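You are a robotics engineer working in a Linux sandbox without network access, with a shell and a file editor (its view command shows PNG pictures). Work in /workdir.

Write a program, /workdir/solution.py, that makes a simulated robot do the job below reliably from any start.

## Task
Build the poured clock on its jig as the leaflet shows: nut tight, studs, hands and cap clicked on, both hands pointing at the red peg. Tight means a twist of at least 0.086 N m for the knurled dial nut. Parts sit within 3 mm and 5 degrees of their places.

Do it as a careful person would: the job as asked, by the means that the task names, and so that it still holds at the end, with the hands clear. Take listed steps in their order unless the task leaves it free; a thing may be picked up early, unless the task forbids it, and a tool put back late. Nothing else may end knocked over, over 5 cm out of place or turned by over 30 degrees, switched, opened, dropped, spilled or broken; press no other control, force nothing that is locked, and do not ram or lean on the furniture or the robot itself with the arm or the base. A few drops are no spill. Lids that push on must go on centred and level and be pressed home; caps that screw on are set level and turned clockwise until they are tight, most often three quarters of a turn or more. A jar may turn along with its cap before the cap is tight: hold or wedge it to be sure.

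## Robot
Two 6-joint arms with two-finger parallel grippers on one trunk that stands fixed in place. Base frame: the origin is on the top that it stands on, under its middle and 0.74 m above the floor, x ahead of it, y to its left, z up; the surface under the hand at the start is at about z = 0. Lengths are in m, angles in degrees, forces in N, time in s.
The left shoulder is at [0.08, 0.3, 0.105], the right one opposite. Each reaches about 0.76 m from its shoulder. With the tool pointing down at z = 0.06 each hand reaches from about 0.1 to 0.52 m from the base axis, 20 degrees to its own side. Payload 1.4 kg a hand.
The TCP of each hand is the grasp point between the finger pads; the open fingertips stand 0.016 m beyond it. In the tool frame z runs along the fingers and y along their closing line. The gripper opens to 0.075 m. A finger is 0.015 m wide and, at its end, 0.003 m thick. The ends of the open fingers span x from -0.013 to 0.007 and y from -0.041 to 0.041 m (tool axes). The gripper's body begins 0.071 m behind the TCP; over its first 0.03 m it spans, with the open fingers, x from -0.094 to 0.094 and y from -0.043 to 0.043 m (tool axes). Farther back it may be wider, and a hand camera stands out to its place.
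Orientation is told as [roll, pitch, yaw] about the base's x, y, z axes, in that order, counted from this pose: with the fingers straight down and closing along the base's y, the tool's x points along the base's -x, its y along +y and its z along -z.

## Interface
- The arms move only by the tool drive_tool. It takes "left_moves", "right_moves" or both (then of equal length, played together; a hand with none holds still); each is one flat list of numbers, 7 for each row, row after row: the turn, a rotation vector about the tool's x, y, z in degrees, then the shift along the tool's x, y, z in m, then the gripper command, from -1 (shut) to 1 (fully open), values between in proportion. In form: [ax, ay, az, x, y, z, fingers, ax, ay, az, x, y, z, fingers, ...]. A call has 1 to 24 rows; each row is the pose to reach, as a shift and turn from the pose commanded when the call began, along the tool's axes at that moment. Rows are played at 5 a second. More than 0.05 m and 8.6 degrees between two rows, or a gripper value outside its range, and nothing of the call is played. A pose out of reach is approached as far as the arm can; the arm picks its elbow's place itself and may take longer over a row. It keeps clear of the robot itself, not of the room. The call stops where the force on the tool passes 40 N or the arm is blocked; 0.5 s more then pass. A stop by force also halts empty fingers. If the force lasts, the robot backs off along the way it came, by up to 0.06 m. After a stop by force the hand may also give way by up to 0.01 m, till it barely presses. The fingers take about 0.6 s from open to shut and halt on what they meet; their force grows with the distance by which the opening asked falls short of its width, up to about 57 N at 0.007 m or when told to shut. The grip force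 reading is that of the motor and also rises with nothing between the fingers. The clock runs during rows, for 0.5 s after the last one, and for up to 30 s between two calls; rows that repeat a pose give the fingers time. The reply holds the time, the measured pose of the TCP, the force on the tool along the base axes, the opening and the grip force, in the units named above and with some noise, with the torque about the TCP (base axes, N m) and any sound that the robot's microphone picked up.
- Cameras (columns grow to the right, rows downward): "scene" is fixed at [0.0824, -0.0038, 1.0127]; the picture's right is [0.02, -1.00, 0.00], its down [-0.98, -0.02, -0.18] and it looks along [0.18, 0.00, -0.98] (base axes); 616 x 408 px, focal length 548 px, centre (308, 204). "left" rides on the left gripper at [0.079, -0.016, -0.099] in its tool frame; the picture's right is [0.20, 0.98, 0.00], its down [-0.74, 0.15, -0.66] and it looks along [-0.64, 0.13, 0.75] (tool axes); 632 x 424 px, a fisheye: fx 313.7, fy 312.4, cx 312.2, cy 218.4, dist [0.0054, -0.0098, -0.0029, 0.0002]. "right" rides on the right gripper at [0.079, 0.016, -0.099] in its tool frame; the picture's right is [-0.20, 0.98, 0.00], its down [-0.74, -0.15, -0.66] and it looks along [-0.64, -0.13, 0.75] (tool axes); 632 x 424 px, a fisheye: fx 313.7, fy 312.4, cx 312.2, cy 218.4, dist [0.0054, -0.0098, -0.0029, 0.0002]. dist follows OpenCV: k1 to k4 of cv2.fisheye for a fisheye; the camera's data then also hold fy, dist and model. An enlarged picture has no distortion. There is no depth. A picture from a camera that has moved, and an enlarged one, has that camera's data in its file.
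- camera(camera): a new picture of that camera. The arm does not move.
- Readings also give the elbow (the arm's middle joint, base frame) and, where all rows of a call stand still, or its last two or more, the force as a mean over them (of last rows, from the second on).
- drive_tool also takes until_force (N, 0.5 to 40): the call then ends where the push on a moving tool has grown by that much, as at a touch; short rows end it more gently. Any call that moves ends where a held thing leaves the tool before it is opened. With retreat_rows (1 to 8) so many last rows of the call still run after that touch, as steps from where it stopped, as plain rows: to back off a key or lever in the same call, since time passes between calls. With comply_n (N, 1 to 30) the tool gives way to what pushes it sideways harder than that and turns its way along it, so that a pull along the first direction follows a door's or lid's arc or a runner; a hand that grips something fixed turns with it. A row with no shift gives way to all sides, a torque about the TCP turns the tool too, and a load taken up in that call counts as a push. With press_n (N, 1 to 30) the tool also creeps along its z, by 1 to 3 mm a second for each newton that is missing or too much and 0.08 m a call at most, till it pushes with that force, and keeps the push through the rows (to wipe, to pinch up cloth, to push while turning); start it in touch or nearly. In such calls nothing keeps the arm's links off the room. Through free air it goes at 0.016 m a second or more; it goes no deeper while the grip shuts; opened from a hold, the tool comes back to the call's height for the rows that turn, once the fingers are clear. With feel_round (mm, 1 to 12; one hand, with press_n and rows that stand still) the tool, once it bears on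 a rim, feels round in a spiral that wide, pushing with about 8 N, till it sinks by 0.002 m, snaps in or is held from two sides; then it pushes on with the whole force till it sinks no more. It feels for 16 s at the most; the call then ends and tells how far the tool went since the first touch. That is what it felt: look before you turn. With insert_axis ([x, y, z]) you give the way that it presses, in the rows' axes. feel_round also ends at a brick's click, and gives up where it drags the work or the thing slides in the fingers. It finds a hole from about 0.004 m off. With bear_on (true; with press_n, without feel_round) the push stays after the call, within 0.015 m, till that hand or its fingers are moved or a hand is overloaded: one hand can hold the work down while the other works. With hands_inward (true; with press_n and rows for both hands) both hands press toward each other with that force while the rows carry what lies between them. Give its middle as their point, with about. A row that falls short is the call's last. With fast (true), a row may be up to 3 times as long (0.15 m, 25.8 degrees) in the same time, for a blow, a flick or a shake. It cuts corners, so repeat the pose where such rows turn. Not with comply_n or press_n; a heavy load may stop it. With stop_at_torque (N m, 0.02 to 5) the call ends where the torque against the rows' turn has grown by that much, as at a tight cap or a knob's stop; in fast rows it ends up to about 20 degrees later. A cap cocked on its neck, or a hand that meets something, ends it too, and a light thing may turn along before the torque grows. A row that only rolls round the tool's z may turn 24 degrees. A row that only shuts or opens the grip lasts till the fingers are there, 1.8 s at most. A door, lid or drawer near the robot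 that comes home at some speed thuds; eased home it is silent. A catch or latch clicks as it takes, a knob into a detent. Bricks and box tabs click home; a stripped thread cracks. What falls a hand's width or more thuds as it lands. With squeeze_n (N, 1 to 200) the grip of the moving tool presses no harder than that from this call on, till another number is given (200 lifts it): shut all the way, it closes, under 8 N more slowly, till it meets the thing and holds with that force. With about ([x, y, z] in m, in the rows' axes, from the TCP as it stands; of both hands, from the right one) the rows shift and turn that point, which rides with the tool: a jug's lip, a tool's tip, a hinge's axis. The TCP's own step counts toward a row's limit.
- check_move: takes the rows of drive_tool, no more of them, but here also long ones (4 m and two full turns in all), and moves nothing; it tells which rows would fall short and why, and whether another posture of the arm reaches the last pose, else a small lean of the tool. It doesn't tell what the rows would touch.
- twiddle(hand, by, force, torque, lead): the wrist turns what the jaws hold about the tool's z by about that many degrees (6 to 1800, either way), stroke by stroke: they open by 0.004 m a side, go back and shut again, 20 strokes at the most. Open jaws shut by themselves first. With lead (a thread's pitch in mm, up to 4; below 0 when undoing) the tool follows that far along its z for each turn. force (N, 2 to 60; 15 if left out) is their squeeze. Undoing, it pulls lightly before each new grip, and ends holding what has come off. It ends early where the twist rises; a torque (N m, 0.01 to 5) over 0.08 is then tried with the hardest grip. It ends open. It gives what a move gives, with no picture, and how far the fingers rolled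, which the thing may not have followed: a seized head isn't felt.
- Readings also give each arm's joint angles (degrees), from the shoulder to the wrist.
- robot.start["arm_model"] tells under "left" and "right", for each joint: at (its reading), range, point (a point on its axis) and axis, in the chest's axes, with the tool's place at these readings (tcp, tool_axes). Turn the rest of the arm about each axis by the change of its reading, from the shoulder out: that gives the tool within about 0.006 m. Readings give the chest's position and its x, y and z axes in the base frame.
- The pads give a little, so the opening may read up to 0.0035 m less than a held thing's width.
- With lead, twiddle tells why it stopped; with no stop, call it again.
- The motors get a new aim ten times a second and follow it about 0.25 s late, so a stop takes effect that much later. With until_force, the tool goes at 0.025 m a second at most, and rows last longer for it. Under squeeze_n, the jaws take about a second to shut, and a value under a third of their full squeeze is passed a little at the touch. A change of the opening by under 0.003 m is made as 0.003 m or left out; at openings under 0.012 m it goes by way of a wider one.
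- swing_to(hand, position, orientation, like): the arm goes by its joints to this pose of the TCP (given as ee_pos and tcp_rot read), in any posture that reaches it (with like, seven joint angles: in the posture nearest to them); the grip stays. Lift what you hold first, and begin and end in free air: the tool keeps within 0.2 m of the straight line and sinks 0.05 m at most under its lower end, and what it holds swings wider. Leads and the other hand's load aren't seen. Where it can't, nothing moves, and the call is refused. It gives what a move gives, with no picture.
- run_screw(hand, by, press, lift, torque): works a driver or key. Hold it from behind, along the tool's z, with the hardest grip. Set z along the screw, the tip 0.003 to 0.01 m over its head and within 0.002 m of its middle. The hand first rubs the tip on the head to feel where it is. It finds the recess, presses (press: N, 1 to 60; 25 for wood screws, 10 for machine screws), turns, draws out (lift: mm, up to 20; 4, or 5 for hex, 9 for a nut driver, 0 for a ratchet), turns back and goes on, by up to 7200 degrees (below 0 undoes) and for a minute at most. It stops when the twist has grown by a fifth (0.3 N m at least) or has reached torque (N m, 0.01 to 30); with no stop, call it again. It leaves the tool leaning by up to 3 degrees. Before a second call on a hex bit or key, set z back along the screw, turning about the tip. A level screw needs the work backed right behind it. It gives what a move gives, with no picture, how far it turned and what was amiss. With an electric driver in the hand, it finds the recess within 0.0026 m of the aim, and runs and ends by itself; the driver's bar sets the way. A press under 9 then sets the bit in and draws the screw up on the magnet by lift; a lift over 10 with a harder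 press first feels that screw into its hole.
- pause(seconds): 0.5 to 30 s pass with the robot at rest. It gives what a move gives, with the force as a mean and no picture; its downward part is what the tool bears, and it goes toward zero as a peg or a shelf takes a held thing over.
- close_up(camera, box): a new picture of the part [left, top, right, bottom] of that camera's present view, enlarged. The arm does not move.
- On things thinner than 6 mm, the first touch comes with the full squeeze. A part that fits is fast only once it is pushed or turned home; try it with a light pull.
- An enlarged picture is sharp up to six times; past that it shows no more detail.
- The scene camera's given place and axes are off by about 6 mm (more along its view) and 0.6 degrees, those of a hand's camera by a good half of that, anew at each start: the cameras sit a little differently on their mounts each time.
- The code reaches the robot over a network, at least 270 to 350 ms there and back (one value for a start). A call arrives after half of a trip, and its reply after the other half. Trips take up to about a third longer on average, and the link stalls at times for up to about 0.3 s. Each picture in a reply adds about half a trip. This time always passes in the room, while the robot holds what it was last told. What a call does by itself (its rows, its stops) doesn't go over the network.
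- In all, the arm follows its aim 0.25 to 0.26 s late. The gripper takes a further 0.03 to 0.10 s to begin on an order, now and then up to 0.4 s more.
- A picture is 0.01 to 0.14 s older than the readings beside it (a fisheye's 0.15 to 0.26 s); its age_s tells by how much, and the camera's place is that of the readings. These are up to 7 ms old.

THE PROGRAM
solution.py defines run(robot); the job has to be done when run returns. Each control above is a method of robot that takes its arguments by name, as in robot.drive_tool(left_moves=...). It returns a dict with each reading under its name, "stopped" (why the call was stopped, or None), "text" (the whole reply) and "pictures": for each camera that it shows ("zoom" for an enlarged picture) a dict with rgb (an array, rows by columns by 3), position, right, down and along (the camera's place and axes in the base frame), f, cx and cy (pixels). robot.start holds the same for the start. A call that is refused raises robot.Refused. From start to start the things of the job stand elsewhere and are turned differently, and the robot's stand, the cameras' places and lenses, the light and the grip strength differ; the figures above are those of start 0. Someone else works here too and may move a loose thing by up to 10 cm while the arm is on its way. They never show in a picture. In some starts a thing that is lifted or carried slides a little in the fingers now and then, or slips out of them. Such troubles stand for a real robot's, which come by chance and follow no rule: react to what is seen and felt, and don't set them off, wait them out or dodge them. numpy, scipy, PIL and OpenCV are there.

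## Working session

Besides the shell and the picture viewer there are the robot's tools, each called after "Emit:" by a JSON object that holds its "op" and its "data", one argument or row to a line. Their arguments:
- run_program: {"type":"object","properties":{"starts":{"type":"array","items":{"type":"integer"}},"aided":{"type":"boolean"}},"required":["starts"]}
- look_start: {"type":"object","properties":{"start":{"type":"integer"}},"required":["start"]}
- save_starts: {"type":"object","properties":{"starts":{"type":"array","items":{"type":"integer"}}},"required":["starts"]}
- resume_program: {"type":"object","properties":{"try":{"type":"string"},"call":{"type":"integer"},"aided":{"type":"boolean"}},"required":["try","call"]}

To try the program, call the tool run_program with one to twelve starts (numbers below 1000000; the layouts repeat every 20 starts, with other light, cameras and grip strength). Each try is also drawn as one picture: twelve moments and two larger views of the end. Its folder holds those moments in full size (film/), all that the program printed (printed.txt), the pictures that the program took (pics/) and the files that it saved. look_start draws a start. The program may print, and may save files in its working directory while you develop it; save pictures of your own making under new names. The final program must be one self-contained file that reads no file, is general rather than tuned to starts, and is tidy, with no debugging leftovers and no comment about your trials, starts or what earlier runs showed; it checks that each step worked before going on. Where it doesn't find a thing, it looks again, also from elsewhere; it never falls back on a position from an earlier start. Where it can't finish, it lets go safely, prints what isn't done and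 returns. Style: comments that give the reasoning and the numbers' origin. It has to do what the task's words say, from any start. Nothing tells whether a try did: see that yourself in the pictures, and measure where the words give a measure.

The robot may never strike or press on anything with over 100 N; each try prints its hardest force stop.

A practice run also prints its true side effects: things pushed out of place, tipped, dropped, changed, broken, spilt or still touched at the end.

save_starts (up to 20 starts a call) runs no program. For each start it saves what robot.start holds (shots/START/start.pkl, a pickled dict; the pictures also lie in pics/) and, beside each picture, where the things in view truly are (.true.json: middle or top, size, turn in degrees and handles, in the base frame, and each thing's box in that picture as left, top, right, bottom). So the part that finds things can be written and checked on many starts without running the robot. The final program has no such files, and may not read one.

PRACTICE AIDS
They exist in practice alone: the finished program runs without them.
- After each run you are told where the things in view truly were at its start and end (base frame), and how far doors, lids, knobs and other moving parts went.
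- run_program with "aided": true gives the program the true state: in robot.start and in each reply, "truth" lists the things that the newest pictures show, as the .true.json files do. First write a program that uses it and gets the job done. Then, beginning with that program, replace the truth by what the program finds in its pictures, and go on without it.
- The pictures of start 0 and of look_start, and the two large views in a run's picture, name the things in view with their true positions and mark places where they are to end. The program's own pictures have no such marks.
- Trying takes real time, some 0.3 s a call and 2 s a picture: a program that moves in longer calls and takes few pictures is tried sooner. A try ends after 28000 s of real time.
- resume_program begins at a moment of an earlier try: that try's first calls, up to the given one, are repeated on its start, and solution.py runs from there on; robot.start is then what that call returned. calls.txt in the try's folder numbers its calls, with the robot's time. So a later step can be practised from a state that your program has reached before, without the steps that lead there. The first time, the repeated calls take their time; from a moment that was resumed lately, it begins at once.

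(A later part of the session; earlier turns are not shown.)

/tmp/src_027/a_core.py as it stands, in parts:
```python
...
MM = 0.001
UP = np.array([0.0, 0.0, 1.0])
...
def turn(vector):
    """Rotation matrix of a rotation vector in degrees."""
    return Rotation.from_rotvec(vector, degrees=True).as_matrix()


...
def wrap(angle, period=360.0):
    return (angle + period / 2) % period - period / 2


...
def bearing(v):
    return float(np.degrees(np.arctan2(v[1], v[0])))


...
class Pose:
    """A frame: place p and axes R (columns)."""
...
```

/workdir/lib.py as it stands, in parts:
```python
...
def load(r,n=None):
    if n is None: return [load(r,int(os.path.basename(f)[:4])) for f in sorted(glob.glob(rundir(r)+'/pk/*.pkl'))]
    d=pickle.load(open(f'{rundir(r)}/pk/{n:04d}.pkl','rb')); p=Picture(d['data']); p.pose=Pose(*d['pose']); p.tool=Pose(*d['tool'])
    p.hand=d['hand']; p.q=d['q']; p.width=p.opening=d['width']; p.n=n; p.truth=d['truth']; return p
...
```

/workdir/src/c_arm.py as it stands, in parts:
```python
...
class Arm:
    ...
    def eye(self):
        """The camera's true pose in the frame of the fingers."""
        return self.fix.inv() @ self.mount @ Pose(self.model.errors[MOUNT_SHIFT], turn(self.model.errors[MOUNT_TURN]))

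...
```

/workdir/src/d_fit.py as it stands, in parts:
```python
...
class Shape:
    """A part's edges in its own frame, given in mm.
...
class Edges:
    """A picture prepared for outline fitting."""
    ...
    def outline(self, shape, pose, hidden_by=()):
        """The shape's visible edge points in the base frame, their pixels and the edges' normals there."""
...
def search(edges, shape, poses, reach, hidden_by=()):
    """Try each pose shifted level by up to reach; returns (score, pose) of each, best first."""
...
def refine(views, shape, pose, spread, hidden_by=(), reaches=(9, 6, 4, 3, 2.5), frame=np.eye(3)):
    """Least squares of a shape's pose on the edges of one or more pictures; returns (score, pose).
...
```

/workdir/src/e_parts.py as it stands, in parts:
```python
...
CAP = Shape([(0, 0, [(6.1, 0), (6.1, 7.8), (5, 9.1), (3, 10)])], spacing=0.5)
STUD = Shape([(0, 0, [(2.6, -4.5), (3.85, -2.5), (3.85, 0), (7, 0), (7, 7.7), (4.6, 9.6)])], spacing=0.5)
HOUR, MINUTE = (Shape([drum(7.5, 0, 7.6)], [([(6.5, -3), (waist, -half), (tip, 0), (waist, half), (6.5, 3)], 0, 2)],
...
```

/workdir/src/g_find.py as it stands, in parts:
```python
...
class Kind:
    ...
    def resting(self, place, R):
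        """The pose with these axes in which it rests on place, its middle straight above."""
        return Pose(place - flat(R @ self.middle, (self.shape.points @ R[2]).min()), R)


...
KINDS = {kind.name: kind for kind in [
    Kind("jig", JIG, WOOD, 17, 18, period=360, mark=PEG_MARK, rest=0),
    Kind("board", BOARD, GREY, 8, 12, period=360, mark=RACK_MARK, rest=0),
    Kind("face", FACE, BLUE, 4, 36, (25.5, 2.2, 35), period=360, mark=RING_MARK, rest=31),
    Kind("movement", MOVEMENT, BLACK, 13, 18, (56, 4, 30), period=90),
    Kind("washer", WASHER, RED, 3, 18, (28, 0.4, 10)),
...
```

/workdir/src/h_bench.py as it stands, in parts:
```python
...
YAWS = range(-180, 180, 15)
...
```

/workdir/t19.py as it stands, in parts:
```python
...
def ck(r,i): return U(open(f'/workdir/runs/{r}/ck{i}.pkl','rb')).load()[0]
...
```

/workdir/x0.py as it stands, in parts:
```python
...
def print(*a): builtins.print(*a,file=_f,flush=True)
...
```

```bash
cd /workdir && cat dev.py build.sh src/f_survey.py && cat t21.py t19.py lib.py
```

```text
# development hooks, appended after the sources
import pickle as _pk, time as _time, os as _os, re as _re
np.set_printoptions(precision=1,suppress=True,linewidth=200)
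_dbg=open('dbg.txt','a'); _N=[0]; _CELL=[None]; _P=[0]
def _fmt(w):
    return f'{w:.2f}' if isinstance(w,float) else str(w)
def note(*w): _dbg.write(f'[{_N[0]}] '+' '.join(map(_fmt,w))+'\n'); _dbg.flush()
_call=Cell.call
_log=open('calls.log','a')
def _logged(self,name,**k):
    _CELL[0]=self; t=_time.time(); r=_call(self,name,**k); _N[0]+=1
    if 'truth' in r and r['truth']: self.truth=r['truth']
    o={a:b for a,b in k.items() if not a.endswith('_moves')}
    hs=[h for h in HANDS if h+'_moves' in k or k.get('hand')==h]
    s=f"{_N[0]} {name} {o} "
    for h in hs:
        a=self.arms[h]; m=k.get(h+'_moves')
        s+=f"{h[0]} rows={len(m)//7 if m else 0} last={np.array(m[-7:])*[1,1,1,1e3,1e3,1e3,1] if m else ''} -> p={a.pose.p*1000} z={a.pose.R[:,2]*57.3} F={a.reading('wrist_force')} T={a.reading('ft_torque')} w={a.width*1000:.1f} gf={a.reading('finger_force')} "
    extra=[l for l in r['text'].split('\n') if not _re.match(r'(left|right|chest|clock)[_ :]|taken|[\d.]+ times',l)]
    _log.write(s+f"t={r.get('clock')} wall={_time.time()-t:.1f} stopped={r['stopped']} {extra if extra else ''}\n"); _log.flush()
    return r
Cell.call=_logged
_placed0=Arm._placed
def _placed1(self,data):
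    p=_placed0(self,data); p.n=_N[0]; p.width=self.width
    _os.makedirs('pk',exist_ok=True); _pk.dump(dict(data=data,pose=(p.pose.p,p.pose.R),tool=(p.tool.p,p.tool.R),hand=p.hand,q=p.q,width=p.width,truth=getattr(self.cell,'truth',None)),open(f'pk/{_N[0]:04d}.pkl','wb'))
    return p
Arm._placed=_placed1
def _ov(e,shape,P,hidden_by):
    p=e.picture
    if hasattr(p,'n'):
        p.ov=getattr(p,'ov',[])+[e.outline(shape,P,hidden_by)[1]]; _pk.dump(p.ov[-4:],open(f'pk/{p.n:04d}.ov','wb'))
_fit0=fit
def fit(e,shape,poses,reach,spread,hidden_by=()):
    sc,P=_fit0(e,shape,poses,reach,spread,hidden_by); _ov(e,shape,P,hidden_by); return sc,P
_ch0=Bench.check_hold
def _ch(self,arm,edges=None,hidden_by=()):
    arm.load.pose=arm.pose@arm.load.held; edges=edges or self.look(arm,[arm.load],4*MM); _ch0(self,arm,edges,hidden_by); _ov(edges,arm.load.shape,arm.load.pose,hidden_by)
Bench.check_hold=_ch
import io as _io, types as _ty, traceback as _tb
class _Pk(_pk.Pickler):
    def persistent_id(self,o):
        if isinstance(o,(Shape,Kind)):
            for k,v in globals().items():
                if v is o and k.isupper(): return ('g',k)
            if isinstance(o,Kind): return ('k',o.name)
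        if isinstance(o,type) and globals().get(o.__name__) is o: return ('g',o.__name__)
        if o is _CELL[0].robot: return ('r',)
def checkpoint(bench,i):
    _Pk(open(f'ck{i}.pkl','wb')).dump((bench,_N[0])); note('CHECKPOINT',i,_N[0])
def from_checkpoint(robot,path):
    class U(_pk.Unpickler):
        def persistent_load(self,p): return globals()[p[1]] if p[0]=='g' else KINDS[p[1]] if p[0]=='k' else robot
    bench,_N[0]=U(open(path,'rb')).load(); bench.cell.readings=robot.start; _CELL[0]=bench.cell; return bench
def dev_run(robot,ck=None,first=0,last=99):
    try:
        bench=from_checkpoint(robot,f'/workdir/runs/{ck}/ck{first}.pkl') if ck else Bench(Cell(robot))
        for i,(words,step) in list(enumerate(STEPS))[first:last]:
            checkpoint(bench,i); note('=====',words); attempt(bench,step)
        for a in sorted(bench.cell.arms.values(),key=lambda a:abs(a.pose.p[1])): park(a)
        note('ALL DONE')
    except Exception: note('FAILED',_tb.format_exc()[-900:])
def _ps(P):
    lean=np.degrees(np.arctan2(P.R[:,2]@np.cross(P.R[:,1],UP),-P.R[2,2]))
    return f'({P.p[0]*1000:.0f},{P.p[1]*1000:.0f},{P.p[2]*1000:.0f} y{bearing(np.cross(P.R[:,1],UP)):.0f} l{lean:.0f})'
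Pose.__str__=_ps
#!/bin/bash
# build.sh [extra.py]: dev build; build.sh final: final build
cd /workdir
if [ "$1" = final ]; then python3 mkfinal.py; else cat src/*.py dev.py $1 > solution.py; fi
python3 -m py_compile solution.py


# ---------------------------------------------------------------- the survey

# Views for the right hand, mirrored for the left: x, y, z (m), then yaw, lean and roll (degrees). They cover the
# table and vary every joint. The fingertips stay over 90 mm high, as the arms are not calibrated yet.
SURVEY = [(0.33, -0.25, 0.12, 0, 25, 0), (0.33, -0.27, 0.13, 0, 0, -25), (0.28, -0.31, 0.12, -85, 0, 0),
          (0.25, -0.33, 0.15, -85, 30, 0), (0.21, -0.38, 0.15, 0, 0, 0), (0.20, -0.20, 0.15, 0, 0, 0),
          (0.29, -0.25, 0.11, 0, 0, 0), (0.30, -0.22, 0.12, 90, 0, 0), (0.26, -0.20, 0.15, 100, 30, 0),
          (0.30, 0.0, 0.115, 110, 5, 0), (0.31, 0.02, 0.12, 50, 30, 0), (0.29, 0.0, 0.115, 0, 5, 0),
          (0.28, -0.02, 0.115, -45, 0, 0)]


def view_pose(arm, x, y, z, yaw, lean, roll):
    flip = -arm.side
    return Pose([x, flip * y, z], tool_axes(flip * yaw, lean, flip * roll))


def park(arm):
    arm.travel(view_pose(arm, 0.22, -0.42, 0.12, -30, 15, 0), FULL_OPENING)


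def tour(cell):
    """Pictures of the whole table, by one arm after the other."""
    pictures = []
    for arm in sorted(cell.arms.values(), key=lambda arm: abs(arm.pose.p[1])):
        for view in SURVEY:
            arm.travel(view_pose(arm, *view), FULL_OPENING, shake=0.3)
            pictures.append(arm.picture())
        park(arm)
    return pictures


def calibrate(cell, pictures):
    """Calibrate both arms on the table's own marks, and put the pictures' cameras where they truly were."""
    own = {hand: [picture for picture in pictures if picture.hand == hand] for hand in HANDS}
    tracks = tracks_between(pictures, masks := {hand: hand_mask(own[hand]) for hand in HANDS})
    miss = adjust_bundle(pictures, {hand: arm.model for hand, arm in cell.arms.items()}, tracks)
    note("bundle miss", miss)
    for hand, arm in cell.arms.items():
        arm.aim, arm.mask, arm.table = None, masks[hand], table_tint(own[hand], masks[hand])
        # The TCP's reading is off by a constant millimetre or so, which the camera's given place does not share.
        system = np.vstack([np.c_[picture.read.R, np.eye(3)] for picture in own[hand]])
        offsets = np.concatenate([picture.given.p - picture.read.p for picture in own[hand]])
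        arm.mount.p, arm.bias = np.split(np.linalg.lstsq(system, offsets, rcond=None)[0], 2)
        views = [Edges(arm.close_up(arm.pose @ [0, side * 0.0385, 0.01], 0.014)) for side in (1, -1)]
        tool = views[0].picture.tool
        score, fingers = refine(views, FINGER, tool, [0.1, 0.1, 0.1, 3, 3, 3], reaches=(30, 20, 14, 9, 6, 4, 3, 2.5))
        arm.fix = tool.inv() @ fingers
        note(hand, "fix", score, arm.fix.p * 1000, arm.bias * 1000)
        for picture in own[hand]:
            picture.tool = picture.pose @ arm.eye.inv()
from lib import *
from scipy.optimize import minimize
K=KINDS['stud']; ims=[]; D=[]
L=[turn(UP*y)@turn([0,90,0]) for y in range(-50,-5,5)]
for r,n,xy,z,Rs in [('029_start1',595,(.151,-.2696),0,[turn([0,180,0])]),('029_start7',478,(.162,-.245),0,[turn([0,180,0])]),
    ('029_start9',578,(.146,-.250),0,L),('029_start9',564,(.146,-.250),0,L),('029_start9',335,(.278,-.302),.009,[np.eye(3)]),('029_start9',339,(.278,-.302),.009,[np.eye(3)]),('029_start9',341,(.279,-.302),.023,[np.eye(3)]),('027_start0',488,(.275,-.307),.009,[turn(UP*y)@turn([0,90,0]) for y in range(-60,-20,5)])]:
    p=load(r,n); e=Edges(p); sc,P=fit(e,STUD,[K.resting(np.r_[xy,z],R) for R in Rs],.008,[3,3,5,3,3,0.7]); D.append((p,e,P)); print(n,round(sc,2),P.p*1000,round(tilt_of(P),1))
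def shp(v): return Shape([(0,0,[(v[0],-v[1]),(v[2],-v[3]),(v[2],0),(v[4],0),(v[4],v[5]),(v[6],v[7]),(v[8],v[9])])],spacing=.5)
def f(v):
    s=shp(v); return -np.mean([refine([e],s,P,[2,2,2,1,1,.7],reaches=(4,2.5))[0] for p,e,P in D])
v=np.array([2.95,4.7,4,3,7,7.7,5.5,9,2.5,10]); b=f(v)
for st in (.3,.15,.08):
    for i in range(10):
        for sg in (1,-1):
            while True:
                w=v.copy(); w[i]+=sg*st; c=f(w)
                if c<b-.001: v,b=w,c
                else: break
print(v,b); s=shp(v)
for p,e,P in D:
    sc,P=refine([e],s,P,[2,2,2,1,1,.7]); print(round(sc,2),P.p*1000,round(tilt_of(P),1))
    im=bgr(p,1); c=p.project(P@K.middle).astype(int); uv=e.outline(s,P)[1]
    im=im[c[1]-150:c[1]+150,c[0]-150:c[0]+150].astype(float); im=np.clip((im-im.min())/(im.max()-im.min())*255,0,255).astype(np.uint8)
    ims.append(dots(im,(uv[::2]-c+150),(0,0,255)))
mont(ims,'v/a.png',4,1)
from lib import *
import lib,sys,re,io
np.set_printoptions(precision=2,suppress=True)
class U(pickle.Unpickler):
    def find_class(s,m,n): return getattr(lib,n) if hasattr(lib,n) and 'numpy' not in m else super().find_class(m,n)
    def persistent_load(s,p): return getattr(lib,p[1]) if p[0]=='g' else KINDS[p[1]] if p[0]=='k' else None
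def ck(r,i): return U(open(f'/workdir/runs/{r}/ck{i}.pkl','rb')).load()[0]
if __name__=='__main__':
  for r in sys.argv[1:]:
    b=ck(r,0)
    for h in HANDS:
        arm=b.cell.arms[h]; rows=[]
        for f in sorted(glob.glob(f'runs/{r}/pk/*.pkl')):
            d=pickle.load(open(f,'rb')); n=int(f[-8:-4])
            if d['hand']!=h: continue
            p=Picture(d['data']); tool=Pose(*d['tool'])
            if n<=72: read=ArmModel.correction(arm.model,d['q'],ERROR_MEAN).inv()@tool if n<=68 else None
            else: read=arm.model.correction(d['q']).inv()@tool@arm.fix.inv()
            if read is None: continue
            rows.append((read,p.given,arm.model.chain(d['q'])[2]))
        for name,k in (('read',0),('chain',2)):
            A=np.vstack([np.c_[x[k].R,np.eye(3)] for x in rows]); y=np.concatenate([x[1].p-x[k].p for x in rows])
            s=np.linalg.lstsq(A,y,rcond=None)[0]; res=(A@s-y).reshape(-1,3)
            rv=np.array([turn_of(x[k].R.T@x[1].R) for x in rows])
            print(r,h,name,len(rows),'mount',s[:3]*1e3,'d',s[3:]*1e3,'res',res.std(0)*1e3,'rot sd',rv.std(0))
import glob,pickle,sys,os
exec(''.join(open(f).read() for f in sorted(glob.glob('/workdir/src/*.py'))))
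np.set_printoptions(precision=2,suppress=True,linewidth=200)
def note(*w): print(*[f'{x:.2f}' if isinstance(x,float) else x for x in w])
from mont import mont
def rundir(r=None):
    return sorted(glob.glob('/workdir/runs/*' if r is None else f'/workdir/runs/{r}' if '_' in str(r) else f'/workdir/runs/{int(r):03d}_*'))[-1]
def load(r,n=None):
    if n is None: return [load(r,int(os.path.basename(f)[:4])) for f in sorted(glob.glob(rundir(r)+'/pk/*.pkl'))]
    d=pickle.load(open(f'{rundir(r)}/pk/{n:04d}.pkl','rb')); p=Picture(d['data']); p.pose=Pose(*d['pose']); p.tool=Pose(*d['tool'])
    p.hand=d['hand']; p.q=d['q']; p.width=p.opening=d['width']; p.n=n; p.truth=d['truth']; return p
def bgr(p,gamma=1,label=True):
    im=(255*(p.rgb[:,:,::-1]/255.)**gamma).astype(np.uint8).copy()
    if label and hasattr(p,'n'): cv2.putText(im,str(p.n),(5,22),0,0.8,(0,255,255),2)
    return im
def dots(im,uv,col=(0,255,0),r=1):
    for u in np.reshape(uv,(-1,2)):
        if np.all(np.abs(u)<5000): cv2.circle(im,tuple(int(round(x*16)) for x in u),int(r*16),col,-1,cv2.LINE_AA,4)
    return im
def overlay(p,items,gamma=1,im=None):
    im=bgr(p,gamma) if im is None else im; e=Edges(p)
    for it in items: dots(im,e.outline(*it)[1])
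    return im
class FakeRobot:
    def __init__(s,n=6): s.start=pickle.load(open(f'/workdir/shots/{n}/start.pkl','rb'))
def survey_of(n):
    d=pickle.load(open(f'/workdir/sv/{n}.pkl','rb')); out=[]
    for k,(p_,R_) in d['poses'].items():
        e=pickle.load(open(f"{d['dir']}/pk/{k:04d}.pkl",'rb')); p=Picture(e['data']); p.pose=Pose(p_,R_); p.hand=e['hand']; p.q=e['q']; p.n=k; p.opening=e['width']
        p.tool=Pose(*e['tool']); p.tool=p.pose@Pose(*e['pose']).inv()@p.tool; out.append(p)
    return out
```

```bash
cd /workdir && ls runs | tail -22 && ls runs/029_start1 && cat sm.py lg.py sh2.py tr.py
```

```text
023_start10
023_start11
023_start2
023_start3
023_start4
023_start5
023_start7
023_start9
024_start1
025_start1
026_start6
027_start0
027_start1
027_start2
027_start3
028_start6
029_start1
029_start17
029_start18
029_start3
029_start7
029_start9
calls.log
calls.txt
ck0.pkl
ck1.pkl
ck2.pkl
ck3.pkl
ck4.pkl
ck5.pkl
ck6.pkl
ck7.pkl
ck8.pkl
dbg.txt
film
film.png
pics
pk
printed.txt
solution.py
import sys,glob,re,os
# sm.py [n last runs | run ids]: anomalies only
a=sys.argv[1:] or ['-1']
ds=sorted(glob.glob('/workdir/runs/*_start*'))
ds=ds[int(a[0]):] if a[0].startswith('-') else [d for d in ds if os.path.basename(d)[:3] in a]
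V=os.environ.get('V')
for d in ds:
    L=open(d+'/dbg.txt').read().split('\n'); out=[]; step=''; fail=False
    for l in L:
        m=re.match(r'\[(\d+)\] (.*)',l)
        if not m:
            if fail and l.strip(): out.append('   '+l[:150])
            continue
        n,t=m.groups(); t=re.sub(r'\s+',' ',t).strip(); nums=[float(x) for x in re.findall(r'-?\d+\.\d*',t)]
        show=False
        if t.startswith('====='): step=t[6:18]; continue
        if t.startswith(('LOST','FAILED','circled','set down','NOTE')): show=True; fail=t.startswith('FAILED')
        elif t.startswith('plan'): show=not nums or nums[0]>2.5 or bool(V)
        elif t.startswith('spot'): show=nums[0]<0.55 or max(map(abs,nums[-3:]))>3.5
        elif t.startswith('hold'): show=nums[0]<0.45 or max(map(abs,nums[1:4]))>0.9
        elif t.startswith('line up'): show=nums[0]<0.45
        elif t.startswith('miss'): show=max(map(abs,nums))>1.6
        elif t.startswith('laid'): show=nums[2]>2.5
        elif t.startswith('hand off'): show=abs(nums[0])>2
        elif t.startswith('pressed'): show=nums[0]>14 or not t.endswith(' 1')
        elif t.startswith('nut '): show=min(nums[:2])<0.45 or 25.6<nums[-1]<28
        elif t.startswith('bundle miss'): show=nums[0]>0.3
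        elif 'fix' in t: show=nums[0]<0.6
        elif t.startswith('stroke '): show='stopped' in t and nums[1]<1800
        if show: out.append(f' [{n}] {step}: {t[:150]}')
    last=[l for l in L if l.startswith('[')][-1]
    print(os.path.basename(d),'DONE' if 'ALL DONE' in last else 'NOT DONE',last.split()[0]); print('\n'.join(out[:int(os.environ.get('N',40))]))
import sys,re
# lg.py 029s1 a b [c]: notes (c: calls) between two call numbers
d='/workdir/runs/'+sys.argv[1].replace('s','_start'); a,b=int(sys.argv[2]),int(sys.argv[3])
for l in open(d+('/calls.log' if len(sys.argv)>4 else '/dbg.txt')):
    m=re.match(r'\[?(\d+)',l)
    if m and a<=int(m[1])<=b and 'CHECK' not in l and 'close_up' not in l:
        l=re.sub(r'drive_tool \{[^}]*\} . rows=|last=\[[^]]*\]| t=[\d.]+ wall=[\d.]+|stopped=None|T=\[[^]]*\]','',l); print(re.sub(r'\s+',' ',l).replace('[ ','[')[:150])
import sys
from lib import *
# sh2.py cols scale run:n,n,.. run:n,..
ims=[]
for a in sys.argv[3:]:
    r,ns=a.split(':'); r=r.replace('s','_start')
    for n in map(int,ns.split(',')):
        while not os.path.exists(f'{rundir(r)}/pk/{n:04d}.pkl'): n+=1
        im=bgr(load(r,n),.8); f=f'{rundir(r)}/pk/{n:04d}.ov'
        if os.path.exists(f) and not os.environ.get('NOOV'):
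            for i,uv in enumerate(pickle.load(open(f,'rb'))): dots(im,uv,[(0,255,0),(255,0,255),(0,128,255),(255,255,0)][i%4])
        ims.append(im)
mont(ims,'v/a.png',int(sys.argv[1]),float(sys.argv[2]))
import json,sys,pickle
def truth(i):
    out=[]
    for c in ['scene','right','left']:
        for t in json.load(open(f'shots/{i}/pics/000_{c}.true.json'))['things']:
            if not any(o['name']==t['name'] and o['centre']==t['centre'] for o in out): out.append(t)
    return out
if __name__=='__main__':
  for i in range(20):
    print('---',i)
    s=''
    for t in sorted(truth(i),key=lambda t:t['name']):
        n=t['name']
        if 'shirt' in n or 'shorts' in n: continue
        n={'clock jig':'jig','clock movement':'mov','rubber washer':'wash','poured clock face':'face','knurled dial nut':'nut','hour stud':'stud','short hour hand':'hour','long minute hand':'min','centre cap':'cap','clock parts board':'pb','clock face board':'fb'}.get(n,n)
        s+=f"{n}({t['centre'][0]*1000:.0f},{t['centre'][1]*1000:.0f},{t['centre'][2]*1000:.0f} y{t.get('yaw',0):.0f}"+(f" T{t['tilt']}" if t.get('tilt') else '')+") "
    print(s)
```

```bash
cd /workdir && cat > t22.py <<'E'
import re,glob,os
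for d in sorted(glob.glob('runs/02[679]_*')):
    L=[l for l in open(d+'/dbg.txt')]
    for i,l in enumerate(L):
        if 'spot stud' in l and i+1<len(L) and ('plan stud' in L[i+1] or 'seen' in L[i+1] or 'spot stud' in L[i+1] and 'plan' not in L[i-1] and float(l.split()[3])<.3):
            print(os.path.basename(d)[:3]+'s'+d.split('start')[1],re.sub(r'\s+',' ',l.replace('spot stud','')).replace('[ ','[')[:52],end=' | ')
    print()
E
python3 t22.py
```

```text
026s6 [278] 0.97 [249.2 -283.2 17.5] 0.00 [0.6 0.5 -0. ]  | 026s6 [313] 0.97 [248.8 -241.1 17.5] 0.00 [0.3 0.6 0. ]  | 026s6 [344] 0.97 [248.4 -199.4 17.5] 0.00 [0. 0.4 0. ]  | 026s6 [375] 0.97 [248. -156.9 17.5] 0.00 [-0.3 0.9 0. ]  | 
027s0 [387] 0.94 [248.9 -238.9 17.5] 0.00 [0.1 1. -0. ]  | 027s0 [417] 0.94 [248.5 -197.3 17.5] 0.00 [0.4 0.4 0. ]  | 027s0 [447] 0.93 [247.3 -155.2 17.5] 0.00 [0.1 0.3 0. ]  | 027s0 [477] 0.60 [274.3 -305.3 16. ] 90.00 [-1.2 0.8 2.5]  | 027s0 [501] 0.94 [247.1 -154.2 17.5] 0.00 [-0.1 0.4 -3.7]  | 

027s2 [281] 0.84 [271.4 -280.4 13.5] 0.00 [1.3 -0.1 0. ]  | 027s2 [312] 0.95 [248.2 -198.6 17.5] 0.00 [0.1 0.7 -0. ]  | 027s2 [425] 0.95 [249. -198.6 17.5] 0.00 [0.4 0.8 0. ]  | 027s2 [452] 0.90 [288.8 -174.1 13.5] 0.00 [0.9 0.1 0. ]  | 027s2 [489] 0.55 [246.8 -310.7 16. ] 90.00 [0.7 2.6 2.5]  | 027s2 [513] 0.92 [254.2 -155.4 22. ] 0.00 [1.9 -1. -1.2]  | 
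027s3 [355] 0.95 [247.6 -283.4 17.5] 0.00 [0.1 0.1 -0. ]  | 027s3 [389] 0.95 [247.8 -241.9 17.5] 0.00 [0.3 -0.2 -0. ]  | 027s3 [425] 0.95 [247.1 -198.6 17.5] 0.00 [-0.1 0.8 0. ]  | 027s3 [458] 0.89 [286.1 -174.7 13.5] 0.00 [0.5 -0.3 0. ]  | 
029s1 [381] 0.98 [246. -249.6 17.5] 0.00 [-0.2 0.1 -0. ]  | 029s1 [415] 0.94 [269.3 -339.5 13.5] 0.00 [0.4 1.2 0. ]  | 029s1 [450] 0.98 [245.6 -206.5 17.5] 0.00 [-0.5 1.2 -0. ]  | 029s1 [510] 0.86 [150.5 -270.1 4.5] 0.00 [-1.6 -0.2 0. ]  | 029s1 [707] 0.79 [246.6 -248.6 17.5] 0.00 [0.6 1.5 -0. ]  | 029s1 [852] 0.67 [246. -207.5 17.5] 0.00 [0.2 0.6 0. ]  | 029s1 [1010] 0.67 [245.5 -333.4 17.5] 0.00 [0.8 0.5 -0. ]  | 
029s17 [384] 0.89 [247.7 -284.3 17.5] 0.00 [0.3 -0.1 0. ]  | 029s17 [422] 0.87 [247.2 -241.9 17.5] 0.00 [-0.2 0.1 -0. ]  | 029s17 [462] 0.89 [247.1 -199.3 17.5] 0.00 [0.1 0.7 -0. ]  | 029s17 [493] 0.89 [247.6 -158.1 17.5] 0.00 [0.5 -0.2 -0. ]  | 
029s18 [324] 0.94 [251.5 -280.9 17.5] 0.00 [0.5 0.3 0. ]  | 029s18 [358] 0.94 [248.8 -239.1 17.5] 0.00 [0.2 0.4 -0. ]  | 029s18 [393] 0.86 [272. -190.2 13.5] 0.00 [0.2 0.8 0. ]  | 029s18 [431] 0.94 [243.9 -155.6 17.5] 0.00 [-0.1 0. 0. ]  | 
029s3 [288] 0.95 [247.4 -282.8 17.5] 0.00 [0.6 0.2 -0. ]  | 029s3 [326] 0.94 [247.4 -241.1 17.5] 0.00 [0.4 0.1 -0. ]  | 029s3 [366] 0.95 [247.5 -198.3 17.5] 0.00 [0.3 0.8 -0. ]  | 029s3 [398] 0.87 [285.6 -173.4 13.5] 0.00 [0.3 0.8 0. ]  | 
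029s7 [374] 0.97 [246.5 -290.6 17.5] 0.00 [0.8 0.9 -0. ]  | 029s7 [410] 0.97 [246.4 -206.7 17.5] 0.00 [0.6 0.8 0. ]  | 029s7 [444] 0.82 [159.7 -242.9 4.5] 0.00 [-1.7 1.2 0. ]  | 029s7 [590] 0.87 [247.4 -248.3 17.5] 0.00 [1.4 0.9 0. ]  | 029s7 [743] 0.62 [246.5 -206.3 17.5] 0.00 [1.5 1.4 -0. ]  | 029s7 [886] 0.63 [244.5 -207.6 17.5] 0.00 [1.4 1.9 0. ]  | 
029s9 [289] 0.97 [247.7 -199.6 17.5] 0.00 [0.9 -0.4 0. ]  | 029s9 [327] 0.88 [277.5 -302.5 13.5] 0.00 [1. -0.1 0. ]  | 029s9 [491] 0.95 [248.3 -198.5 17.5] 0.00 [0.6 0.5 -0. ]  | 029s9 [528] 0.96 [246.8 -156.1 17.5] 0.00 [-0.2 1.2 0. ]  | 029s9 [564] 0.61 [151.1 -250.7 7. ] 90.00 [5.9 -2.9 2.5]  | 029s9 [592] 0.21 [241.4 -333.2 24.6] 180.00 [-9.8 7.3 3.8] | 029s9 [595] 0.54 [249.1 -2.2 47.5] 0.00 [-2.3 -1.8 -0. ]  | 029s9 [680] 0.63 [263.2 -14.2 47.5] 0.00 [0.4 1.1 0. ]  | 029s9 [780] 0.49 [212.7 -365.2 7. ] 90.00 [-1.2 -5.4 2.5]  | 
```

```bash
cd /workdir && python3 sh2.py 4 0.5 029s1:510,707,852 029s7:444,590,743 029s9:564,592,780 027s0:477 027s2:489,513 && python3 tr.py | grep -A1 -E '^--- (0|1|2|4|7|9|10|11|13|16)$' | grep -oE '^--- [0-9]+|stud\([^)]*\)' | tr '\n' ' '
```

```text
--- 0 stud(247,-156,20 y-89) stud(247,-198,20 y-89) stud(248,-240,20 y-89) stud(275,-307,16 y-120 T92) --- 1 stud(247,-208,20 y-90) stud(247,-250,20 y-90) stud(152,-271,7 y89 T180) stud(270,-341,16 y59) --- 2 stud(287,-175,16 y162) stud(247,-200,20 y-90) stud(269,-281,16 y-32) stud(244,-314,16 y6 T91) --- 4 stud(119,-49,7 y-98 T92) stud(221,-111,16 y-95) stud(197,-142,20 y-90) stud(205,-216,16 y-2 T91) --- 7 stud(247,-208,20 y-90) stud(162,-245,7 y161 T180) stud(247,-292,20 y-90) stud(150,-321,7 y89 T92) --- 9 stud(247,-158,20 y-90) stud(247,-200,20 y-90) stud(145,-250,7 y-113 T92) stud(277,-303,16 y-10) --- 10 stud(253,-165,20 y-94) stud(175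,-192,7 y97 T92) stud(247,-249,20 y-94) stud(244,-291,20 y-94) --- 11 stud(304,-125,16 y174) stud(260,-142,20 y-96) stud(298,-176,16 y-88 T180) stud(227,-242,16 y-8) --- 13 stud(278,-159,16 y175 T180) stud(241,-202,20 y-85) stud(270,-250,16 y153) stud(229,-302,16 y-150) --- 16 stud(248,-111,16 y135 T180) stud(232,-151,16 y82) stud(204,-191,20 y-92) stud(196,-263,16 y179 T91) 
```

View /workdir/v/a.png

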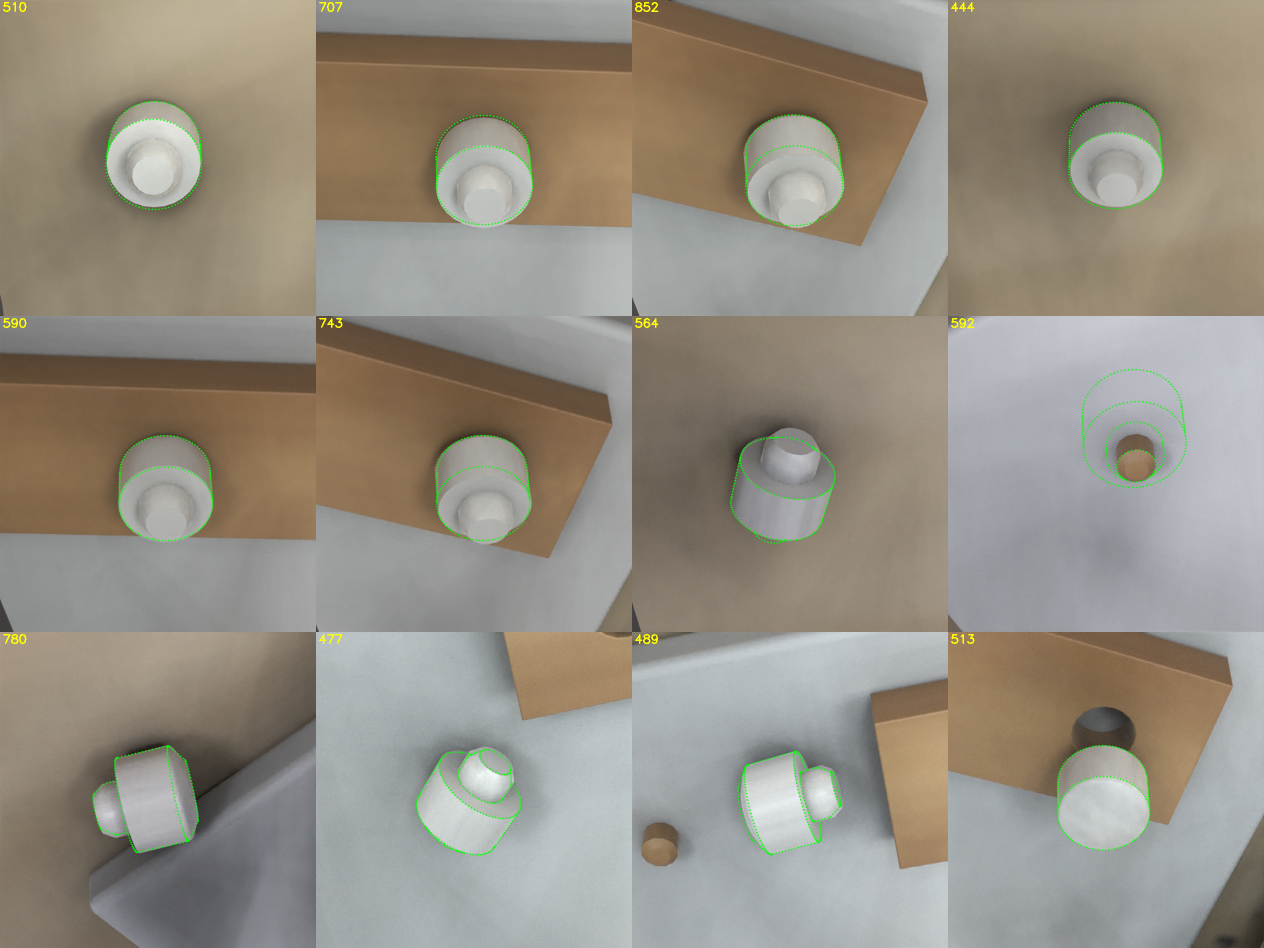

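```bash
cd /workdir && cat > t23.py <<'E'
from t19 import *
import time
K=KINDS['stud']
S=[]
for r,ns in [('029_start1',{510:(150.5,-270,0,180),707:(246.6,-249,17.5,180),852:(246,-208,17.5,180),1010:(245.5,-333,17.5,180),381:(246,-249.6,17.5,0),415:(269,-339.5,9,0)}),
 ('029_start7',{444:(160,-243,0,180),590:(247,-248,17.5,180),743:(246,-206,17.5,180),886:(244.5,-208,17.5,180),374:(246.5,-290,17.5,0)}),
 ('029_start9',{564:(146,-250,0,90),780:(212,-365,0,90),327:(277.5,-302.5,9,0),289:(247.7,-199.6,17.5,0)}),
 ('027_start0',{477:(275,-307,9,90),387:(249,-239,17.5,0)}),('027_start2',{489:(245,-313,9,90),281:(271,-280,9,0),513:(254,-155,17.5,0),452:(289,-174,9,0)}),
 ('029_start17',{384:(247.7,-284,17.5,0),422:(247,-242,17.5,0)}),('029_start18',{393:(272,-190,9,0)}),('029_start3',{398:(285.6,-173.4,9,0)})]:
    b=ck(r,0) if r[:3]=='029' else None
    for n,(x,y,z,t) in ns.items(): S.append((r,n,np.array([x,y,z])*MM,t,Edges(load(r,n)),b))
def test(shape,ch=.3):
    K.shape=shape; out=''; worst=9
    for r,n,place,t,e,b in S:
        res={}
        cls={0:[K.resting(place,np.eye(3))]+([Pose(place)] if abs(place[2]-.0175)<1e-4 else []),180:[K.resting(place,turn([0,180,0]))],90:[K.resting(place,turn(UP*y)@turn([0,90,0])) for y in YAWS]}
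        for c,poses in cls.items():
            f=[refine([e],shape,p,[0,0,10,3,3,0]) for _,p in search(e,shape,poses,.01)]
            res[c]=sorted([((s-ch)*len(e.outline(shape,p)[1]),s,bearing(p.R[:,2])) for s,p in f])[::-1]
        good=res[t][0]; bad=max([res[c][0] for c in res if c!=t]+[x for x in res[90] if t==90 and abs(wrap(x[2]-good[2]))>20][:1])
        out+=f'{n}/{t}:{good[0]:.0f}({good[1]:.2f})v{bad[0]:.0f} '; worst=min(worst,good[0]/bad[0])
    print(round(worst,2),out)
for prof,rings in [([(2.6,-4.5),(3.85,-2.5),(3.85,0),(7,0),(7,7.7),(4.6,9.6)],[]),
    ([(3,-4.6),(4,-3.3),(4,0),(7,0),(7,7.7),(5.5,9),(1.6,9.9)],[]),
    ([(3,-4.6),(4,-3.3),(4,0),(7,0),(7,7.7),(5.5,9),(1.6,9.9)],[(0,0,7,7.7)])]:
    t0=time.time(); test(Shape([(0,0,prof)],rings=rings,spacing=.5)); print(time.time()-t0)
E
python3 t23.py
```

```text
0.75 510/180:105(0.71)v91 707/180:98(0.69)v80 852/180:46(0.48)v60 1010/180:52(0.50)v60 381/0:110(0.98)v64 415/0:103(0.94)v48 444/180:100(0.69)v83 590/180:97(0.68)v92 743/180:39(0.45)v52 886/180:44(0.47)v54 374/0:109(0.97)v74 564/90:64(0.57)v56 780/90:19(0.40)v4 327/0:94(0.88)v42 289/0:108(0.96)v65 477/90:77(0.60)v47 387/0:103(0.94)v49 489/90:44(0.47)v9 281/0:76(0.77)v25 513/0:99(0.91)v43 452/0:98(0.90)v33 384/0:95(0.89)v62 422/0:93(0.88)v66 393/0:91(0.86)v44 398/0:93(0.87)v22 
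13.828074932098389
0.67 510/180:136(0.82)v63 707/180:93(0.65)v80 852/180:51(0.49)v65 1010/180:62(0.54)v74 381/0:83(0.98)v66 415/0:77(0.94)v54 444/180:131(0.80)v66 590/180:107(0.71)v75 743/180:45(0.47)v68 886/180:46(0.48)v65 374/0:83(0.98)v76 564/90:115(0.77)v47 780/90:84(0.86)v15 327/0:70(0.88)v38 289/0:81(0.98)v62 477/90:98(0.71)v33 387/0:80(0.97)v51 489/90:81(0.64)v17 281/0:53(0.74)v33 513/0:78(0.94)v40 452/0:74(0.91)v31 384/0:83(0.99)v68 422/0:83(0.99)v64 393/0:67(0.86)v45 398/0:72(0.90)v22 
13.267398595809937
0.99 510/180:167(0.85)v103 707/180:117(0.68)v109 852/180:81(0.56)v81 1010/180:84(0.57)v79 381/0:141(0.98)v94 415/0:133(0.94)v79 444/180:161(0.82)v93 590/180:130(0.73)v113 743/180:72(0.54)v73 886/180:73(0.54)v72 374/0:140(0.98)v106 564/90:143(0.80)v67 780/90:74(0.67)v9 327/0:117(0.86)v63 289/0:139(0.97)v92 477/90:119(0.72)v51 387/0:134(0.95)v78 489/90:94(0.64)v12 281/0:101(0.79)v15 513/0:127(0.91)v68 452/0:125(0.90)v53 384/0:127(0.91)v97 422/0:125(0.90)v96 393/0:113(0.85)v65 398/0:118(0.87)v53 
13.423020124435425
```

```bash
cd /workdir && python3 - <<'E'
import re
p='src/e_parts.py'; s=open(p).read()
s=s.replace("[(2.6, -4.5), (3.85, -2.5), (3.85, 0), (7, 0), (7, 7.7), (4.6, 9.6)]","[(3, -4.6), (4, -3.3), (4, 0), (7, 0), (7, 7.7), (5.4, 9), (1.6, 9.9)]")
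open(p,'w').write(s)
E
python3 lg.py 029s9 325 365; python3 lg.py 029s9 330 345 c; python3 sh2.py 4 0.5 029s9:335,339,341,345,353,364,380,400
```

```text
[327] spot stud 0.88 [277.5 -302.5 13.5] 0.00 [1. -0.1 0. ] 
[332] plan stud 0.11 (275,-302,32 y-0 l16) 26.00 (313,57,62 y45 l16) 
[335] spot stud 0.75 [277.9 -302.1 13.5] 0.00 [0.3 0.4 0. ] 
[337] miss [0.4 0.2 -0.4] 
[338] width 13.20 
[339] spot stud 0.50 [279.3 -301.8 13.5] 0.00 [1.4 -0.9 -0. ] 
[341] hold stud 0.39 [-0. 0.1 -0. ] [-0.2 0.1 0. ] 
[344] hold stud 0.39 [0. 0.1 0. ] [0.4 0.2 -0. ] 
[344] line up 0.83 [312.6 59.5 43. ] [-1.6 1.5 -7.4] [0.2 -0.7 0.1] 
[346] hold stud 0.40 [-0. -0. -0.] [0.1 -0.1 -0. ] 
[346] NOTE slid stud 0.53 [0.5 -0.3 -0.3] [1. -5.7 -0. ] 
[346] line up 0.83 [313.1 59. 43. ] [1.3 0.6 -7. ] [-4.7 3.5 -0. ] 
[348] sink 1.00 [-0.3 -0.2 1.2] [3.8 3.9 4.4] 
[360] pressed 16.00 [-0.6 0.3 21.4] [-1. -0.4 -1. ] 0 
[362] hold stud 0.47 [0.1 -0.2 0.1] [0.4 0.8 -0. ] 
[362] NOTE slid stud 0.57 [-0.5 0. 0.5] [0.9 4.8 0. ] 
[362] line up 0.86 [312.1 59.2 43. ] [-1.7 -1.7 -8.8] [2.6 -3.7 0. ] 
[364] hold stud 0.57 [0. -0.3 0.1] [0.1 -0.2 -0. ] 
[364] line up 0.85 [313.4 58.9 43. ] [1.8 0. -7.2] [-0.2 -0.2 0.2] 
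330 check_move {} r rows=9 -> p=[273.8 -304.2 57. ] z=[7.8 -0.2 -56.8] F=[-0.2 0.2 1.4] w=50.5 gf=0.1 t=None wall=0.2 ['every row is in reach'] 
331 check_move {} r rows=10 -> p=[273.8 -304.2 57. ] z=[7.8 -0.2 -56.8] F=[-0.2 0.2 1.4] w=50.5 gf=0.1 t=None wall=0.2 ['every row is in reach'] 
332 check_move {} r rows=10 -> p=[273.8 -304.2 57. ] z=[7.8 -0.2 -56.8] F=[-0.2 0.2 1.4] w=50.5 gf=0.1 t=None wall=0.1 ['every row is in reach'] 
333 3 -> p=[273.4 -303.7 101.9] z=[7.8 -0.3 -56.8] F=[-2.4 0. -2.3] w=50.5 gf=0.0 
334 19 -> p=[274.9 -302.3 48.7] z=[15.5 0.1 -55.2] F=[-1.8 -0.7 0.6] w=25.7 gf=0.0 
336 15 -> p=[276.5 -301.5 45.3] z=[16. 0.1 -55. ] F=[2.7 -0.9 0.6] w=25.7 gf=0.0 
337 15 -> p=[275.8 -301.8 31.6] z=[15.9 0.1 -55.1] F=[1. -0.9 -0.6] w=25.7 gf=0.0 
338 7 -> p=[275.6 -301. 31.4] z=[15.9 0.1 -55.1] F=[0.5 -0.5 0.2] w=13.2 gf=38.2 
340 4 -> p=[277.1 -300. 43.8] z=[16. 0.2 -55. ] F=[-0.7 -0.7 -1.4] w=13.2 gf=38.7 
342 24 -> p=[313.1 57.1 70.6] z=[11. 11.5 -55.1] F=[-2.8 -3.1 -1.7] w=13.2 gf=37.5 
343 8 -> p=[311.6 55.3 68.4] z=[10.7 11.1 -55.2] F=[3.1 4. -0.3] w=13.0 gf=37.1 
345 15 -> p=[309.6 57. 68.6] z=[11.6 11.3 -55. ] F=[2.3 2.9 0.2] w=13.0 gf=36.5 
```

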